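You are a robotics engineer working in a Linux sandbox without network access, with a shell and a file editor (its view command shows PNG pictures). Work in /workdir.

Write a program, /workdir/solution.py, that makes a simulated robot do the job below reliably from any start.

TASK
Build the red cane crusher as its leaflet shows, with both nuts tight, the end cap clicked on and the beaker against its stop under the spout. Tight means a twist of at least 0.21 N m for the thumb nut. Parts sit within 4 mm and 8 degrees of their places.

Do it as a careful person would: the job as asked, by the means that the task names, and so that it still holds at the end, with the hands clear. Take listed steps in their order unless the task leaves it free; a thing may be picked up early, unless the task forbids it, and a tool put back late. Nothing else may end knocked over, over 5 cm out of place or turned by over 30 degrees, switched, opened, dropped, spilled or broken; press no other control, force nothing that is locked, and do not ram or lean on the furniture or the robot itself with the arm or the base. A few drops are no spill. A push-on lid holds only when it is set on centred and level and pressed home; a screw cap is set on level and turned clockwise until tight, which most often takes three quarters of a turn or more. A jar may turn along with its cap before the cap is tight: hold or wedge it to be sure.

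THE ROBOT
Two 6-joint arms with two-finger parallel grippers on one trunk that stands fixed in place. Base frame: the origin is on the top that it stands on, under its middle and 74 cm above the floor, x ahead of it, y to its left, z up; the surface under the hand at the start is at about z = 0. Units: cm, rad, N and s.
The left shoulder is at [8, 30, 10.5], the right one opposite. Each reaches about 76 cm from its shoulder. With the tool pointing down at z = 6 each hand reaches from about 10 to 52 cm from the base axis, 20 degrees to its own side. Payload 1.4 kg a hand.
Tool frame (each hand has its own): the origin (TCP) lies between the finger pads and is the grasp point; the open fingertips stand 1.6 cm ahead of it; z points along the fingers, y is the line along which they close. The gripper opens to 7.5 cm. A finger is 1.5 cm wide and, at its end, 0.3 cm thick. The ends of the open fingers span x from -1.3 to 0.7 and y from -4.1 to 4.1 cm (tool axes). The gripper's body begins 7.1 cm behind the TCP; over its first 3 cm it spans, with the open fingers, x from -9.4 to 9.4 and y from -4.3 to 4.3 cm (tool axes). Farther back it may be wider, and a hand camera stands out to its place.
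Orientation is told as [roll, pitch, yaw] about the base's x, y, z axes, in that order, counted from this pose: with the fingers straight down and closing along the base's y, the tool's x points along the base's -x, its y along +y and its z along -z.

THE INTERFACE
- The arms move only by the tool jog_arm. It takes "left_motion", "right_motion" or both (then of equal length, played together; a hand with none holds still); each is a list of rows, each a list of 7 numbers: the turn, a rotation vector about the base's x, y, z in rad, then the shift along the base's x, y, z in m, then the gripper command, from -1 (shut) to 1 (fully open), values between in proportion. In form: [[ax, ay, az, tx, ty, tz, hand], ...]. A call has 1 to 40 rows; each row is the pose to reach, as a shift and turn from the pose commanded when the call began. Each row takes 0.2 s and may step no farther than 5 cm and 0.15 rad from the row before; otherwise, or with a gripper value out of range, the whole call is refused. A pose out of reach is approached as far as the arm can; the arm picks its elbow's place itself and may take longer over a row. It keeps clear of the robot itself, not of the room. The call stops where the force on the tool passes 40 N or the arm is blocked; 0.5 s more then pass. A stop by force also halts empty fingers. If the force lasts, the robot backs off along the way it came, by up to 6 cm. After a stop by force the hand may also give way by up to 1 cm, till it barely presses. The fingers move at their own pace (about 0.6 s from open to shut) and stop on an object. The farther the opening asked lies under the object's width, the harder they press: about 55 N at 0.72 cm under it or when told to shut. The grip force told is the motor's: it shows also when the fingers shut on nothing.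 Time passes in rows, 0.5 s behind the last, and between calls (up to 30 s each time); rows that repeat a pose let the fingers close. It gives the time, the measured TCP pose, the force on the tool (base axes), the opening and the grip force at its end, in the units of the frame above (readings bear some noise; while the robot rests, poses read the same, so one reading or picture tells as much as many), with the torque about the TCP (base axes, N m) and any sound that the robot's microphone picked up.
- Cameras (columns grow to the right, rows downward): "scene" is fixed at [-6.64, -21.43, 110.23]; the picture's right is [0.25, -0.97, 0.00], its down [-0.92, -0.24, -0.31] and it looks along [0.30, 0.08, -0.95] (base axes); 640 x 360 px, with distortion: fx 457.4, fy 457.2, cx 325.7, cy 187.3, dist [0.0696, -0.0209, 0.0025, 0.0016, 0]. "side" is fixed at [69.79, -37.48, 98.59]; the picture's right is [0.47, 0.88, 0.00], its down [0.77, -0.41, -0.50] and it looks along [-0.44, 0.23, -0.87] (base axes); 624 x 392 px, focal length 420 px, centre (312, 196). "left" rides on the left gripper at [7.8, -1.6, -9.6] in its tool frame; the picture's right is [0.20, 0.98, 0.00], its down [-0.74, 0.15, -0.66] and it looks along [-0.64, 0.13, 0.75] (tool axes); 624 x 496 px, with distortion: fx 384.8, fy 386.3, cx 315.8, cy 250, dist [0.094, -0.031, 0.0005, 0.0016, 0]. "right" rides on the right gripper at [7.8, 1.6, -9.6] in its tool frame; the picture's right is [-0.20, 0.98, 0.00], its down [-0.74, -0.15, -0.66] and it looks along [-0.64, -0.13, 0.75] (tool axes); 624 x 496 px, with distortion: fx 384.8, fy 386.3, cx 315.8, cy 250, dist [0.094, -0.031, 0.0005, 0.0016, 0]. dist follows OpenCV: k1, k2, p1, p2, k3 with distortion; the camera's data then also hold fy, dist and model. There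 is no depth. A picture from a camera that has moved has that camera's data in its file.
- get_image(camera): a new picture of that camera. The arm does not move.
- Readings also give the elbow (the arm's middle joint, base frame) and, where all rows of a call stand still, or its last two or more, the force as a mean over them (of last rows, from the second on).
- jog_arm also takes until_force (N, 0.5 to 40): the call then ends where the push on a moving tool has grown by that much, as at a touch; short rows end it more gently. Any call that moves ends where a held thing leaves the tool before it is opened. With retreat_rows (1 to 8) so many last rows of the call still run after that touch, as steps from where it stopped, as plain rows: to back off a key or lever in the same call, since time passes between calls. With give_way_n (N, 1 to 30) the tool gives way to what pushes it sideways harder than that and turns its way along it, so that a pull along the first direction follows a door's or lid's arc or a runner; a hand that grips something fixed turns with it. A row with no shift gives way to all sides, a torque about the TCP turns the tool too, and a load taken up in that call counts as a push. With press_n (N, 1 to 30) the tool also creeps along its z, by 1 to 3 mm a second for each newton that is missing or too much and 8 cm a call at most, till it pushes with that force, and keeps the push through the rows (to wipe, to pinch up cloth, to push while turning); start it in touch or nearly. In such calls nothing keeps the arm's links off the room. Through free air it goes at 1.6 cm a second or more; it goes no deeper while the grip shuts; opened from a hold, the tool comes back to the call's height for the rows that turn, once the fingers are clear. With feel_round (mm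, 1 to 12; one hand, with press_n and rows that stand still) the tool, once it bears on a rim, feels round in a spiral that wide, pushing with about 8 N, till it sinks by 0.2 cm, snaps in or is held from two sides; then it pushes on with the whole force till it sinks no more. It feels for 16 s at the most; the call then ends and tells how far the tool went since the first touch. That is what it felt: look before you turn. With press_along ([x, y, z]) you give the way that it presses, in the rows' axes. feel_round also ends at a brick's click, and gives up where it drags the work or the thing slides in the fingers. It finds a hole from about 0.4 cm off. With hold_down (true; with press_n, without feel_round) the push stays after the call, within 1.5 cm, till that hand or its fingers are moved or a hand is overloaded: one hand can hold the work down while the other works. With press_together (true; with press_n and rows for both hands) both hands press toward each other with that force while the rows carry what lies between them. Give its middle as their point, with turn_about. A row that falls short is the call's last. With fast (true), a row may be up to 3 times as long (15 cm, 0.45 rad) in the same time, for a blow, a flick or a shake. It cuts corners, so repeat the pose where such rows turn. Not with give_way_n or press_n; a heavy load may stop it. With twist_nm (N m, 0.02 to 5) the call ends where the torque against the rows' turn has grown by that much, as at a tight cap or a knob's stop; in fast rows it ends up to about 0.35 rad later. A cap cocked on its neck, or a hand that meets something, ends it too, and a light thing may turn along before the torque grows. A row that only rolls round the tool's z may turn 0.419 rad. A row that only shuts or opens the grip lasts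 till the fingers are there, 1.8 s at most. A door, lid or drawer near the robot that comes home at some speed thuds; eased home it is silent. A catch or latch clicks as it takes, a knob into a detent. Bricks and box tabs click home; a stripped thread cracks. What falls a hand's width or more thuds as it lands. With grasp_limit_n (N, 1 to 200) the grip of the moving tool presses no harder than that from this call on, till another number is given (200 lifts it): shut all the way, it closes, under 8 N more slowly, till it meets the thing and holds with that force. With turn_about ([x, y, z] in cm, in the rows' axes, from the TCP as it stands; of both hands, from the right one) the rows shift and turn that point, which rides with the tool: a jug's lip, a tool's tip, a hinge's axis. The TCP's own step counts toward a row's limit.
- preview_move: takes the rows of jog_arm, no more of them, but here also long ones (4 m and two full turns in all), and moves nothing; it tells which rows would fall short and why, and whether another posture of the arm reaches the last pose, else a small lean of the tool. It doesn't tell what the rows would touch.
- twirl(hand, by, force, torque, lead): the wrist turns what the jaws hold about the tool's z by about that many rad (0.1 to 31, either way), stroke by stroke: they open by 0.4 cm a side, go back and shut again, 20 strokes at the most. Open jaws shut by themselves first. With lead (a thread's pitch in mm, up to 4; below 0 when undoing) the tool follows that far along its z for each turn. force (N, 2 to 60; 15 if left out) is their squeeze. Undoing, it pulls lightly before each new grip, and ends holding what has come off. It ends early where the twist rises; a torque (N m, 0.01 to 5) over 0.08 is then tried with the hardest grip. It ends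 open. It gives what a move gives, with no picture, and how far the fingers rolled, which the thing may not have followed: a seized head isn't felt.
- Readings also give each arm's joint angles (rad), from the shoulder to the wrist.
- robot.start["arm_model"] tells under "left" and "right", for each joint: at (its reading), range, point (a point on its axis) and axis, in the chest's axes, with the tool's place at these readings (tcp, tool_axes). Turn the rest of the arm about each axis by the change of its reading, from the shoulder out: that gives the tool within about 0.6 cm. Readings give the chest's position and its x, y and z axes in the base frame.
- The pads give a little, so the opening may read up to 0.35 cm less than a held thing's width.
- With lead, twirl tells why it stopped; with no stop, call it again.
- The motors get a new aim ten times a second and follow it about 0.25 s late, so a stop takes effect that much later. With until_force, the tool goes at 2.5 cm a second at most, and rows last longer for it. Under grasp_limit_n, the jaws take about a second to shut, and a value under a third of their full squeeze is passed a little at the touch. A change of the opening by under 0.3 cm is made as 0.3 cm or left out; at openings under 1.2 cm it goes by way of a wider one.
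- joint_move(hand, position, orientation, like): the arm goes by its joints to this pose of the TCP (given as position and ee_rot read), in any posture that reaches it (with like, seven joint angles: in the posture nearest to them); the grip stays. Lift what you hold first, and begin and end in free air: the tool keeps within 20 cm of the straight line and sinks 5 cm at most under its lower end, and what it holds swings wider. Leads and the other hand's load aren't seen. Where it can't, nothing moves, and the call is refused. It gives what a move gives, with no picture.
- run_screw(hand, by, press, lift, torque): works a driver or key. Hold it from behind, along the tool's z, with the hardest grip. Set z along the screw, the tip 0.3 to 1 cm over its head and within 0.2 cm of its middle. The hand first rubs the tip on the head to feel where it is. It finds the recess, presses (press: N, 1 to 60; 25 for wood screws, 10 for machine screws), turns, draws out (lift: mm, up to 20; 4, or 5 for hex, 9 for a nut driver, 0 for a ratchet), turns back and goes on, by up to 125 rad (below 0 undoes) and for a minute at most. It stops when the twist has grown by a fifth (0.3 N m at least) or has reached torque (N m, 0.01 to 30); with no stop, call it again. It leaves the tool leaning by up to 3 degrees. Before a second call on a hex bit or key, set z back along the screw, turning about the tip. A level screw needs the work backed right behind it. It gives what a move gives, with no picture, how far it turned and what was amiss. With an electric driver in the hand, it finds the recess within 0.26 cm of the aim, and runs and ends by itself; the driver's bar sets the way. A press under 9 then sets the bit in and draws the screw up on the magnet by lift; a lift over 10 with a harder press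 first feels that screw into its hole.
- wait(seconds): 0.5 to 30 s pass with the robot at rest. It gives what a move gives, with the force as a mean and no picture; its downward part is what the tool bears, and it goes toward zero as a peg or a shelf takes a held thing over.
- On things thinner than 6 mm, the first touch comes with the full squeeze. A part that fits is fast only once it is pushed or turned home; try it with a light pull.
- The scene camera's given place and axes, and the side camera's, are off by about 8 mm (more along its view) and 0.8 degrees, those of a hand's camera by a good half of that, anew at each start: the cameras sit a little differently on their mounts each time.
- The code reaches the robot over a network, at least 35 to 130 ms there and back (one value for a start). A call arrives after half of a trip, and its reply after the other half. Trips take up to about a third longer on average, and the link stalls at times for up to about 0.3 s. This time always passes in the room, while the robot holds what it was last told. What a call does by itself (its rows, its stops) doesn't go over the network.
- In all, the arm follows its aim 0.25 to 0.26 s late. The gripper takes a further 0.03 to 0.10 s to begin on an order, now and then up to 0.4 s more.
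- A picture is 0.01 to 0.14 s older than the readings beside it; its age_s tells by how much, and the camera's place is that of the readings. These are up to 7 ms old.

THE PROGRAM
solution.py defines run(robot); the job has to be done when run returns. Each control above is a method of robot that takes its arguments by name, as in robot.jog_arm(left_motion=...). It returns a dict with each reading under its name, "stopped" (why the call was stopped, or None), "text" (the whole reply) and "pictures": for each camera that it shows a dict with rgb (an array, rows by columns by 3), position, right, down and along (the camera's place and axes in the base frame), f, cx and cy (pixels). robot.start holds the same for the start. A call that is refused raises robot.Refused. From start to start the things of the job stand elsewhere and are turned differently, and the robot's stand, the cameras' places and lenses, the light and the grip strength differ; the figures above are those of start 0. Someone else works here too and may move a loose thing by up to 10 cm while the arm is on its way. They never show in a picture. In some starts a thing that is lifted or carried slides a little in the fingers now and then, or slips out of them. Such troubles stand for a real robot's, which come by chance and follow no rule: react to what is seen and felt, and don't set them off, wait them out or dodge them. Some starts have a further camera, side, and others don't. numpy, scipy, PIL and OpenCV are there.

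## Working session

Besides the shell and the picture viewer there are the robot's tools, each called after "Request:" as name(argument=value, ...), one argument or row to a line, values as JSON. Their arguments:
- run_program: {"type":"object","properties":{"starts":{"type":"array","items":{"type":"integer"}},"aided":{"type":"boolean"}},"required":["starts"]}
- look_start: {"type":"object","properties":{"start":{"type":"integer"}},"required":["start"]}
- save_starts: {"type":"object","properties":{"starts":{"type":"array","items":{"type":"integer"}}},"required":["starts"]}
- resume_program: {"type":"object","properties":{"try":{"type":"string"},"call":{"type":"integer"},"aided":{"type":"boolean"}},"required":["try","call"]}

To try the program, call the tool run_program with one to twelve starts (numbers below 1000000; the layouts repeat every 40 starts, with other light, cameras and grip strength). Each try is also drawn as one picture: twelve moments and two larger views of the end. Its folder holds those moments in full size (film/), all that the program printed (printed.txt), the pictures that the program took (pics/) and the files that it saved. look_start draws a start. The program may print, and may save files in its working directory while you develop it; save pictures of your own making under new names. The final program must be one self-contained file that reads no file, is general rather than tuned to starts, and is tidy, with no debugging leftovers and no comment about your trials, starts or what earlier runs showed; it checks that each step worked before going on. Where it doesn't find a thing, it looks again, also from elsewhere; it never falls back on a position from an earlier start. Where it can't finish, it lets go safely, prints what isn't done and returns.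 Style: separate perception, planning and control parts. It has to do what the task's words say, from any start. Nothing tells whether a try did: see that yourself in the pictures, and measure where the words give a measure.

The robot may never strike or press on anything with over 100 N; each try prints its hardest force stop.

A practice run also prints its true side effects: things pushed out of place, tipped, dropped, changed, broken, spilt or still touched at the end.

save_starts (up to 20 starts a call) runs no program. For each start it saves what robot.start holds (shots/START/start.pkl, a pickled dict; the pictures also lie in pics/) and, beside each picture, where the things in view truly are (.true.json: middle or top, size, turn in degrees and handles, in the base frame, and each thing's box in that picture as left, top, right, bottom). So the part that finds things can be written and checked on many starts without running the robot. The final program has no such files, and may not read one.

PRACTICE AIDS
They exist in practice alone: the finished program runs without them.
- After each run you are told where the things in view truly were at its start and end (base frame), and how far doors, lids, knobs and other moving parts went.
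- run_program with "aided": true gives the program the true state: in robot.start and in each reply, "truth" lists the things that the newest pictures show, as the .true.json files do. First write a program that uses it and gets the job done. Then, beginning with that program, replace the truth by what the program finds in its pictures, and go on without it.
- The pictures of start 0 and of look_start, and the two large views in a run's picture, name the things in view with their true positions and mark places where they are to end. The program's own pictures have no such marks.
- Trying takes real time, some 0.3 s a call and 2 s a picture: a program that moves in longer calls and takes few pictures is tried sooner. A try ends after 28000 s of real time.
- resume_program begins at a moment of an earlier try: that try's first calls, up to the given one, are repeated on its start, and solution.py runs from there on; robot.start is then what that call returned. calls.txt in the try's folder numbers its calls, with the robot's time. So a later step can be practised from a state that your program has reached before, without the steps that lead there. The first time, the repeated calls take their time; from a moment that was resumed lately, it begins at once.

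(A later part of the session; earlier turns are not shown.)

```bash
cd /workdir && python3 - <<'E'
import sys;sys.path.insert(0,'dev')
from sub import *
between('f_find','def spots_in(','def kinds_at','''def spots_in(scene, pictures, low, high, on_crusher=False):
    """Places that have a part's tint, the clearest first, as (tint, point); and the places that are seen badly."""
    chart, spots = Chart(low, high, 0.4), []
    levels = np.array((0.9, 2.3, 3.6, 6.0, 8.8) + (17.9,) * on_crusher)
    tints, seen = overview(pictures, scene.wood, chart, levels, scene.screens(scene.parts))
    tints["tall"] = np.maximum(tints["grey"], tints["black"])[2:5].prod(0, keepdims=True).repeat(len(levels), 0) ** 0.4
    solids = [s for s in scene.solids(scene.parts) + TRUNK[:-1] if s.at[2, 3] + s.half[2] > 2.3]
    walls = [(inverse(frame.at), abs(yaw_of(frame.at)) < 1) for _, frame in scene.stands]

    def open_at(points, under):
        free = np.min([solid.distance(points) for solid in solids], 0) > 0.6
        for wall, facing in walls:
            local = carry(wall, points)
            free &= (np.abs(local[..., 1]) > 22) | (local[..., 0] < 0 if facing else local[..., 0] > 18 - under)
        return free

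    def standing_out(values, blur):
        return np.subtract(*(share * cv2.GaussianBlur(values, (0, 0), width / chart.pitch)
                             for share, width in ((1, blur), (0.7, 4 * blur))))

    searches = [("brass", (0, 1), 0.1, 0.5), ("black", (0, 1), 0.15, 0.7), ("red", (1,), 0.25, 2.0),
                ("tall", (3,), 0.2, 0.6), ("grey", (1, 2), 0.18, 0.9), ("busy", (2,), 0.2, 1.0)]
    searches += [(tint, (k,), 0.25, 0.5) for tint in ("brass", "black") for k in (4, 5)] * on_crusher
    for tint, picked, least, blur in searches:
        maps = np.array([standing_out(tints[tint][k] * ramp(seen[k], 0, 0.8), blur) for k in picked])
        for place, value in chart.peaks(maps.max(0), least, 3 * blur):
            point = np.r_[place, levels[picked[np.argmax([chart.read(values, place) for values in maps])]]]
            if open_at(point, 0 if tint == "grey" else 11) and point[2] - scene.ground(point, point[2]) < 6.1:
                if tint == "red":
                    zone = [(middle - 8, middle + 8) for middle in place]
                    point[:2] = find_rectangle(chart, maps[0], (10, 3), np.arange(0, 180, 10) * DEG, *zone)[1][:2, 3]
                by_foot = tint != "brass" and min(solid.distance(point * [1, 1, 0]) for solid in FOOT_PLATES) < 2
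                spots.append((value * (0.5 if tint == "busy" else 1) * (0.3 if by_foot else 1), tint, point))
    dim = chart.points(2.3)[::5, ::5][seen[1, ::5, ::5] < 1.0]
    return [spot[1:] for spot in sorted(spots, key=lambda spot: -spot[0])], dim[open_at(dim, 6)]


''')
sub('b_arm','''TRUNK = [tube(5.3, -1, 8.5), rod((1, 0, 7), (-15, 0, 53), 2.2), tube(10, 52, 74, at=(-12, 0)),
         tube(4.2, -1, 8, at=(6, 30)), tube(4.2, -1, 8, at=(6, -30)),
         block((2.3, 9.7), (20, 40), (-1, 0.4)), block((2.3, 9.7), (-40, -20), (-1, 0.4)),
         block((-8, 4.5), (-23, 23), (-1, 12))]''','''FOOT_PLATES = [block((2.3, 9.7), (20 * side, 40 * side), (-1, 0.4)) for side in (1, -1)]
TRUNK = FOOT_PLATES + [tube(4.2, -1, 8, at=(6, 30)), tube(4.2, -1, 8, at=(6, -30)), tube(5.3, -1, 8.5),
                       rod((1, 0, 7), (-15, 0, 53), 2.2), tube(10, 52, 74, at=(-12, 0)),
                       block((-8, 4.5), (-23, 23), (-1, 12))]''')
sub('f_find','''def accept(scene, match, least):
    """Adds a match's part to the scene if it agrees well enough and has room there."""
    part = match.part
    if (match.fit > least and match.evidence > 20 and''','''def accept(scene, match, fit, evidence):
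    """Adds a match's part to the scene if it is good enough and has room there."""
    part = match.part
    if (match.fit > fit and match.evidence > evidence and''')
sub('tmp/d5.py','accept(S,m,.85)','accept(S,m,.72,70)')
sub('tmp/d5.py',"report(s,S,b),len(dim),'\\n    ',","[k.name[:3] for k in S.missing()],")
sub('tmp/d5.py',"'%s(%.0f,%.0f,%.0f)'%(t[:2],*x) for t,x in left[:16]","'%s%.0f,%.0f'%(t[:2],*x[:2]) for t,x in left[:20]")
E
(python3 tmp/d5.py 3 8 12 15 16 18 > tmp/o1.txt 2>&1 &) ; sleep 1; python3 tmp/d5.py 19 21 23 30 34 37 > tmp/o2.txt 2>&1; sleep 8; cat tmp/o1.txt tmp/o2.txt | cut -c1-300
```

```text
3 20s 78 ['bus', 'lon', 'thu', 'gea', 'cra'] 81 bl27,-43 br41,33 gr27,-42 gr48,22 bl55,46 gr48,30 gr47,37 bl46,36 gr9,-43 br16,-29 ta12,-33 gr25,-17 ta48,-49 ta46,37 gr12,-33 ta57,-49 ta48,-19 ta56,-23 ta48,-24 ta26,-44
8 18s 69 ['sho', 'sle', 'gea', 'cra', 'end'] 85 gr36,7 bl26,-46 bl26,-37 gr27,-45 bl53,35 bl21,-23 gr27,-37 gr22,-23 bl52,-56 bl17,-46 gr49,3 ta33,53 ta30,53 gr48,22 bl52,-33 gr33,-28 ta11,-43 ta57,26 gr17,-46 ta34,7
12 19s 71 ['bus', 'lon', 'gea', 'cra'] 78 bl39,8 bl12,-17 gr22,-4 bl23,-4 gr38,8 gr13,-17 bl48,71 gr14,-25 bl41,43 ta52,74 ta13,-21 ta45,73 gr30,3 ta41,44 ta45,86 ta36,89 ta44,-25 bl37,90 ta44,66 ta43,-20
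15 21s 80 ['bus', 'lon', 'sho', 'sle', 'gea', 'cra', 'end'] 100 br46,8 bl28,-39 bl25,-51 bl28,-29 gr29,-29 gr26,-51 gr28,-39 gr51,22 gr51,13 gr46,27 gr51,2 gr51,-15 bl53,-33 ta45,27 bl53,35 bl13,-44 gr48,-53 ta13,-43 ta35,53 gr35,-21
16 22s 89 ['bus', 'sho', 'thu', 'gea', 'cra'] 106 br36,27 br17,-49 gr32,9 bl29,-58 gr50,-12 gr29,-57 gr33,-3 bl29,-49 gr28,-41 gr50,7 bl54,25 gr28,-49 bl27,-40 gr51,-28 ta40,43 ta29,9 bl53,-43 ta48,-37 ta57,-41 ta28,-39
18 19s 74 ['bus', 'sho', 'gea', 'cra'] 83 bl17,-62 gr17,-62 bl39,-33 gr38,-34 bl24,-53 gr50,4 gr24,-53 br44,-3 gr49,-9 gr14,40 bl51,25 ta13,39 gr50,13 gr28,-36 bl51,-44 ta47,-54 ta47,-44 ta47,-39 ta46,-59 ta48,26
19 21s 79 ['bus', 'lon', 'gea', 'cra'] 89 bl42,-27 bl24,-41 gr49,2 gr50,13 br43,8 gr27,-23 gr23,-41 gr42,-27 bl28,-24 gr50,21 bl57,-34 bl47,24 gr31,-33 gr27,-32 ta47,24 ta47,-33 ta47,-28 ta27,-24 ta47,49 bl55,-47
21 22s 91 ['bus', 'lon', 'gea', 'cra', 'bea'] 114 gr25,-40 bl26,-40 bl53,34 gr17,-25 gr24,-50 bl25,-50 gr13,47 bl18,-25 gr33,-33 gr47,19 ta13,42 br13,28 bl57,-32 ta48,33 ta49,52 ta57,-35 ta47,-34 ta48,39 bl57,-57 ta47,-43
23 21s 79 ['bus', 'lon', 'sho', 'gea', 'cra'] 90 gr9,57 bl27,-10 ta9,56 bl25,-26 br37,23 gr48,36 gr27,-10 bl28,-18 gr49,11 gr25,-26 gr27,-18 gr48,-2 ta13,-30 bl8,56 gr13,-30 gr35,-10 ta46,34 ta31,68 ta47,-44 ta47,-40
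30 25s 106 ['lon', 'sho', 'thu', 'gea', 'cra', 'end'] 130 gr29,56 gr9,49 gr24,-15 bl24,-15 bl17,-14 gr49,25 gr17,-14 ta29,54 ta39,66 ta11,-46 ta11,48 ta35,66 bl16,-42 bl5,44 bl52,-46 gr38,66 ta6,44 gr49,33 gr10,-45 gr33,-20
34 21s 80 ['lon', 'sho', 'sle', 'thu', 'gea', 'cra', 'end'] 99 bl19,-52 gr35,31 gr35,41 br19,-24 bl26,-37 gr19,-51 bl51,-56 gr25,-37 ta34,41 ta33,32 bl53,39 gr48,2 ta16,38 bl56,35 bl17,-42 ta19,-50 gr47,22 gr14,35 gr17,39 gr32,-29
37 20s 86 ['sho', 'thu', 'gea', 'cra'] 99 bl51,-25 bl26,4 br15,2 ta13,-32 gr26,4 ta27,37 gr34,74 gr28,84 bl29,84 bl55,66 gr39,84 ta39,84 gr35,84 ta25,84 gr47,14 gr15,-31 bl40,84 ta47,-22 ta47,-20 gr33,2
```

```bash
cd /workdir; ls; wc -l src/*.py
```

```text
__pycache__
bak
build
dev
lg.sh
mk.sh
mont.py
pics
runs
shots
solution.py
src
start0
tmp
   201 src/a_geom.py
   155 src/b_arm.py
   237 src/c_shape.py
   284 src/d_sight.py
   139 src/e_calib.py
   387 src/f_find.py
   202 src/h_path.py
   206 src/h_plan.py
   120 src/i_drive.py
   112 src/j_hands.py
   335 src/k_work.py
  2378 total
```

```bash
cd /workdir; cat src/a_geom.py src/b_arm.py
```

```text
"""Builds the cane crusher with two arms. Units: cm, rad, N, s; poses are 4 x 4 matrices in the base frame."""
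import functools
import itertools
from dataclasses import dataclass, field

import cv2
import numpy as np
from scipy import ndimage, sparse
from scipy.linalg import block_diag
from scipy.sparse.csgraph import connected_components
from scipy.spatial import ConvexHull
from scipy.spatial.transform import Rotation

X, Y, Z = np.eye(3)
DEG = np.pi / 180
HANDS = ("left", "right")


def log(*words):
    pass


def snap(*words):
    pass


class Trouble(Exception):
    """A step did not work."""


# ======================================================================================================================
# Geometry
# ======================================================================================================================

def norm(v, keep=False):
    length = np.sqrt(np.einsum("...i,...i", v, v))
    return length[..., None] if keep else length


def unit(v):
    v = np.asarray(v, float)
    return v / np.maximum(norm(v, True), 1e-12)


def dot(a, b):
    return np.einsum("...i,...i", a, b)


def wrap(angle, period=2 * np.pi):
    return (angle + period / 2) % period - period / 2


def skew(v):
    m = np.zeros(v.shape + (3,))
    m[..., 0, 1], m[..., 0, 2], m[..., 1, 2] = -v[..., 2], v[..., 1], -v[..., 0]
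    return m - np.swapaxes(m, -1, -2)


def rot(vector):
    """Rotation matrices of rotation vectors."""
    vector = np.asarray(vector, float)
    angle = norm(vector)[..., None, None]
    k = skew(unit(vector))
    return np.eye(3) + np.sin(angle) * k + (1 - np.cos(angle)) * (k @ k)


def rot_about(axis, angle):
    return rot(np.asarray(angle, float)[..., None] * axis)


def rotvec(matrix):
    return Rotation.from_matrix(matrix.reshape(-1, 3, 3)).as_rotvec().reshape(matrix.shape[:-1])


def rot_onto(a, b):
    """The least rotation that takes direction a to direction b."""
    axis = np.cross(a, b)
    return rot_about(unit(axis) if norm(axis) > 1e-9 else X, np.arctan2(norm(axis), a @ b))


def pose(position=(0, 0, 0), axes=np.eye(3)):
    position, axes = np.asarray(position, float), np.asarray(axes, float)
    t = np.zeros(np.broadcast(position[..., 0], axes[..., 0, 0]).shape + (4, 4))
    t[..., :3, :3], t[..., :3, 3], t[..., 3, 3] = axes, position, 1
    return t


def inverse(t):
    axes = np.swapaxes(t[..., :3, :3], -1, -2)
    return pose(-(axes @ t[..., :3, 3:])[..., 0], axes)


def carry(t, points):
    """Points taken through one pose or many."""
    points = np.asarray(points, float)
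    if points.ndim == 1:
        return t[..., :3, :3] @ points + t[..., :3, 3]
    return points @ np.swapaxes(t[..., :3, :3], -1, -2) + t[..., None, :3, 3]


def shifted(t, by):
    return pose(t[..., :3, 3] + by, t[..., :3, :3])


def nudged(t, step):
    """A pose turned about its own origin by step[:3] and shifted by step[3:]."""
    return pose(t[..., :3, 3] + step[..., 3:], rot(step[..., :3]) @ t[..., :3, :3])


def step_between(a, b):
    return np.concatenate([rotvec(b[..., :3, :3] @ np.swapaxes(a[..., :3, :3], -1, -2)),
                           b[..., :3, 3] - a[..., :3, 3]], -1)


def turn_about(point, axes):
    return pose(point - axes @ point, axes)


def yaw_of(t):
    return np.arctan2(t[1, 0], t[0, 0])


def heading(angle):
    angle = np.asarray(angle, float)
    return np.stack([np.cos(angle), np.sin(angle), 0 * angle], -1)


def lattice(*axes):
    return np.stack(np.meshgrid(*axes, indexing="ij"), -1).reshape(-1, len(axes))


@dataclass
class Solid:
    """A box, or a cylinder along its z, with round bores along z given as (x, y, radius). A smooth one has no
    creases that show."""
    at: np.ndarray
    half: np.ndarray
    round: bool
    bores: tuple = ()
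    smooth: bool = False

    def moved(self, t):
        return Solid(t @ self.at, self.half, self.round, self.bores, self.smooth)

    def distance(self, points):
        """Signed distance of points, the bores left aside."""
        p = (points - self.at[:3, 3]) @ self.at[:3, :3]
        if self.round:
            d = np.stack([np.hypot(p[..., 0], p[..., 1]), np.abs(p[..., 2])], -1) - self.half[1:]
        else:
            d = np.abs(p) - self.half
        return norm(np.maximum(d, 0)) + np.minimum(d.max(-1), 0)

    def holds(self, points):
        p = (points - self.at[:3, 3]) @ self.at[:3, :3]
        inside = self.distance(points) < 0
        for x, y, radius in self.bores:
            inside &= np.hypot(p[..., 0] - x, p[..., 1] - y) > radius
        return inside

    def span(self, eye, rays):
        """Where the rays eye + t * ray enter and leave the solid; they miss it where enter >= leave."""
        o, d = (eye - self.at[:3, 3]) @ self.at[:3, :3], rays @ self.at[:3, :3]
        d = np.where(np.abs(d) < 1e-9, 1e-9, d)
        a, b = (-self.half - o) / d, (self.half - o) / d
        enter, leave = np.maximum.reduce(np.minimum(a, b).T.copy()), np.minimum.reduce(np.maximum(a, b).T.copy())
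        if self.round:
            a, b = _circle_span(o[:2], d[:, :2], self.half[0])
            enter, leave = np.maximum(enter, a), np.minimum(leave, b)
        for x, y, radius in self.bores:
            a, b = _circle_span(o[:2] - (x, y), d[:, :2], radius)
            enter = np.where((a <= enter) & (enter < b), b, enter)
        return enter, leave


def _circle_span(origin, rays, radius):
    a = dot(rays, rays)
    middle = -(rays @ origin) / a
    half = np.sqrt(np.maximum(middle ** 2 - (origin @ origin - radius ** 2) / a, 0))
    return middle - half, middle + half


def tube(radius, z0, z1, bore=0.0, at=(0, 0), smooth=False):
    return Solid(pose((*at, (z0 + z1) / 2)), np.array([radius, radius, (z1 - z0) / 2]), True,
                 ((0, 0, bore),) if bore else (), smooth)


def block(xs, ys, zs, bores=(), smooth=False):
    ends = np.array([xs, ys, zs], float)
    return Solid(pose(ends.mean(1)), np.abs(ends[:, 1] - ends[:, 0]) / 2, False, tuple(bores), smooth)


def rod(a, b, radius):
    a, b = np.array(a, float), np.array(b, float)
    return Solid(pose((a + b) / 2, rot_onto(Z, unit(b - a))), np.array([radius, radius, norm(b - a) / 2]), True)


def spin(angle):
    return pose(axes=rot_about(Z, angle))


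# ======================================================================================================================
# The robot's build
# ======================================================================================================================

SIDE = {"left": 1, "right": -1}
OTHER = {"left": "right", "right": "left"}
JOINT_LOW = np.array([-2.2, -1.3, 0.5, -1.52, 0.3, -2.04])
JOINT_HIGH = np.array([2.0, 2.0, 3.0, 1.52, 2.84, 2.04])
LINK_STEPS = np.array([[2, 0, 0], [0, 0, 26.41], [-6, 0, 24.5], [0, 0, 7.4], [0, 0, 0], [4.4, 0, 16.63]])
LINK_MASSES = ((1, (0, 0, 13), 1.5), (2, (-3, 0, 12), 1.0), (3, (0, 0, 3.7), 0.45), (5, (0, 0, 6), 1.15))
TOOL_DOWN = np.diag([-1.0, 1.0, -1.0])
FULL_OPENING = 7.5
FINGER_TIP = 1.62
FINGER_EDGE = 0.8
# The finger, level by level along the tool's z: z, x of its slanted side, thickness.
FINGER = np.array([[-7.0, -9.3, 2.4], [-5.4, -9.3, 2.3], [-4.8, -7.5, 2.1], [-4.0, -5.8, 1.85], [-3.0, -4.5, 1.5],
                   [-1.0, -2.6, 0.75], [0.0, -1.7, 0.55], [FINGER_TIP, -0.35, 0.22]])
FOOT_PLATES = [block((2.3, 9.7), (20 * side, 40 * side), (-1, 0.4)) for side in (1, -1)]
TRUNK = FOOT_PLATES + [tube(4.2, -1, 8, at=(6, 30)), tube(4.2, -1, 8, at=(6, -30)), tube(5.3, -1, 8.5),
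                       rod((1, 0, 7), (-15, 0, 53), 2.2), tube(10, 52, 74, at=(-12, 0)),
                       block((-8, 4.5), (-23, 23), (-1, 12))]


class Arm:
    """An arm's kinematics. Its values tell how it differs from its drawing: the offsets of its joints' readings, the
    joints' sag per N m, and the steps of the camera's mount and of the arm's foot."""
    EXPECTED = np.r_[np.zeros(6), np.array([0, 0.08, 0.1, 0.3, 1.0, 0.5]) * DEG, np.zeros(12)]
    SPREAD = np.r_[np.array([0.3, 1.2, 1.2, 3, 2, 2, 0.01, 0.06, 0.06, 0.2, 0.4, 0.3, 0.6, 0.6, 0.6]) * DEG,
                   [0.4] * 3, np.array([0.4, 1.0, 0.3]) * DEG, 1.5, 0.5, 0.5]

    def __init__(self, hand):
        self.hand, self.side, self.values = hand, SIDE[hand], self.EXPECTED.copy()
        self.axes = np.array([-self.side * Z, Y, Y, Y, -self.side * X, -self.side * Z])

    def foot(self):
        return nudged(pose((6.0, 30.0 * self.side, 10.5)), self.values[18:])

    def mount(self):
        """The camera's pose in the tool frame."""
        along = unit([-0.643, 0.1332 * self.side, 0.7543])
        right = unit(np.cross(along, Z))
        return nudged(pose((7.83, -1.62 * self.side, -9.65), np.c_[right, np.cross(along, right), along]),
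                      self.values[12:18])

    def frames(self, q):
        """The frames of the six links, each at its joint, and of the tool: shape (..., 7, 4, 4)."""
        turns = rot((np.asarray(q) - [0, 0, 0, 0, np.pi / 2, 0])[..., None] * self.axes)
        foot = self.foot()
        frames, axes, origin = [], foot[:3, :3], foot[:3, 3]
        for j in range(6):
            axes = axes @ turns[..., j, :, :]
            frames.append(pose(origin, axes))
            origin = origin + axes @ LINK_STEPS[j]
        return np.stack(frames + [pose(origin, axes)], -3)

    def tool(self, q):
        return self.frames(q)[..., 6, :, :]

    def jacobian(self, q, point):
        """Turn (rows 0 to 2) and shift (rows 3 to 5) of a point that rides on the tool, for each joint."""
        frames = self.frames(q)[..., :6, :, :]
        axes = (frames[..., :3, :3] @ self.axes[..., None])[..., 0]
        return np.swapaxes(np.concatenate([axes, np.cross(axes, point[..., None, :] - frames[..., :3, 3])], -1), -1, -2)

    def torques(self, q, load=0.0):
        """The torque (N m) about each joint of the arm's weight and of a load (kg) in its fingers."""
        frames = self.frames(q)
        axes = (frames[..., :6, :3, :3] @ self.axes[..., None])[..., 0]
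        torques = np.zeros(np.shape(q))
        for link, middle, mass in LINK_MASSES + ((6, (0, 0, 0), load),):
            arms = carry(frames[..., link, :, :], middle)[..., None, :] - frames[..., :6, :3, 3]
            torques += dot(np.cross(arms, -0.0981 * mass * Z), axes) * (np.arange(6) <= link)
        return torques

    def joints_for(self, t):
        """The joints that give tool poses, elbow up; NaN where out of reach."""
        t = inverse(self.foot()) @ t
        x, z = t[..., :3, 0], t[..., :3, 2]
        wrist = t[..., :3, 3] - LINK_STEPS[5, 0] * x - LINK_STEPS[5, 2] * z
        azimuth = np.arctan2(wrist[..., 1], wrist[..., 0])
        out, across = heading(azimuth), heading(azimuth + np.pi / 2)
        link = unit(z - dot(z, across)[..., None] * across)
        fourth = wrist - LINK_STEPS[3, 2] * link
        radius, height = dot(fourth, out) - LINK_STEPS[0, 0], fourth[..., 2]
        upper, fore = norm(LINK_STEPS[1:3])
        cosine = (radius ** 2 + height ** 2 - upper ** 2 - fore ** 2) / (2 * upper * fore)
        bend = np.arccos(np.where(np.abs(cosine) < 1, cosine, np.nan))
        q2 = np.arctan2(radius, height) - np.arctan2(fore * np.sin(bend), upper + fore * np.cos(bend))
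        q3 = bend + np.arctan2(-LINK_STEPS[2, 0], LINK_STEPS[2, 2])
        q4 = wrap(np.arctan2(dot(link, out), link[..., 2]) - q2 - q3)
        q5 = np.arccos(np.clip(-self.side * dot(z, across), -1, 1))
        unrolled = np.cross(across, link)
        q6 = -self.side * np.arctan2(dot(np.cross(unrolled, x), z), dot(unrolled, x))
        return np.stack([-self.side * azimuth, q2, q3, q4, q5, q6], -1)

    def true_joints(self, read, load=0.0):
        return read + self.values[:6] + self.values[6:12] * self.torques(read, load)

    def read_joints(self, true, load=0.0):
        guess = true - self.values[:6]
        return guess + true - self.true_joints(guess, load)

    def room(self, q):
        """How far true postures are from the joints' ends and from the stretched elbow and wrist."""
        read = q - self.values[:6]
        return np.nan_to_num(np.minimum(read - JOINT_LOW, JOINT_HIGH - read).min(-1), nan=-1.0)

    def camera(self, read):
        """The camera's pose for read joints, and its step for a change of each of the values."""
        true, foot = self.true_joints(read), self.foot()
        tool = self.tool(true)
        camera = tool @ self.mount()
        rates, by_foot = self.jacobian(true, camera[:3, 3]), np.eye(6)
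        by_foot[3:, :3] = -skew(camera[:3, 3] - foot[:3, 3])
        return camera, np.c_[rates, rates * self.torques(read), np.kron(np.eye(2), tool[:3, :3]), by_foot]

    def balls(self, q, riding):
        """Middles and radii of balls that fill the arm, with the balls that ride on the tool first."""
        frames = self.frames(q)
        groups = [(6, riding)] + [(link, LINK_BALLS[link]) for link in (3, 2, 1)]
        return (np.concatenate([carry(frames[..., link, :, :], balls[:, :3]) for link, balls in groups], -2),
                np.concatenate([balls[:, 3] for _, balls in groups]))


def _finger_balls():
    balls, z = [], FINGER_TIP - 0.11
    while z > -6.5:
        back, thickness = (np.interp(z, FINGER[:, 0], FINGER[:, k]) for k in (1, 2))
        radius, pitch = thickness / 2, max(0.4, thickness * 0.75)
        first, last = back + 1.2 * radius, FINGER_EDGE - radius
        balls += [(x, radius, z, radius) for x in np.linspace(first, last, int(np.ceil((last - first) / pitch)) + 1)]
        z -= pitch
    return np.array(balls)


def _row_of_balls(a, b, radius, count):
    return np.c_[np.linspace(a, b, count), np.full(count, radius)]


FINGER_BALLS = _finger_balls()
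PALM_BALLS = np.c_[lattice(np.linspace(-8.2, -0.4, 5), np.linspace(-3.2, 3.2, 4), [-7.2]), np.full(20, 1.4)]
LINK_BALLS = {1: np.r_[_row_of_balls((0, 0, 0), (0, 0, 22), 3.6, 6), [[0, 0, 26.4, 4.8]]],
              2: np.r_[[[-5.5, 0, 3, 4.6]], _row_of_balls((-6, 0, 8), (-6, 0, 20), 3.4, 4), [[-6, 0, 24.5, 4.6]]],
              3: np.array([[-5.5, 0, 7.0, 3.5], [-8.0, 0, 7.4, 3.5]])}


def hand_balls(hand, opening):
    """Balls (x, y, z, radius) that fill the fingers, the gripper's body and the camera, in the tool frame."""
    finger = FINGER_BALLS + [0, opening / 2, 0, 0]
    across = -SIDE[hand] * 1.8
    return np.r_[finger, finger * [1, -1, 1, 1], PALM_BALLS, _row_of_balls((-4.4, 0, -10), (-4.4, 0, -17), 3.3, 4),
                 [[-8, 0, -9.3, 1.7]], _row_of_balls((0, 0.2 * across, -12), (7, across, -11), 0.9, 6),
                 [[9.0, across, -10.7, 2.0]]]
```

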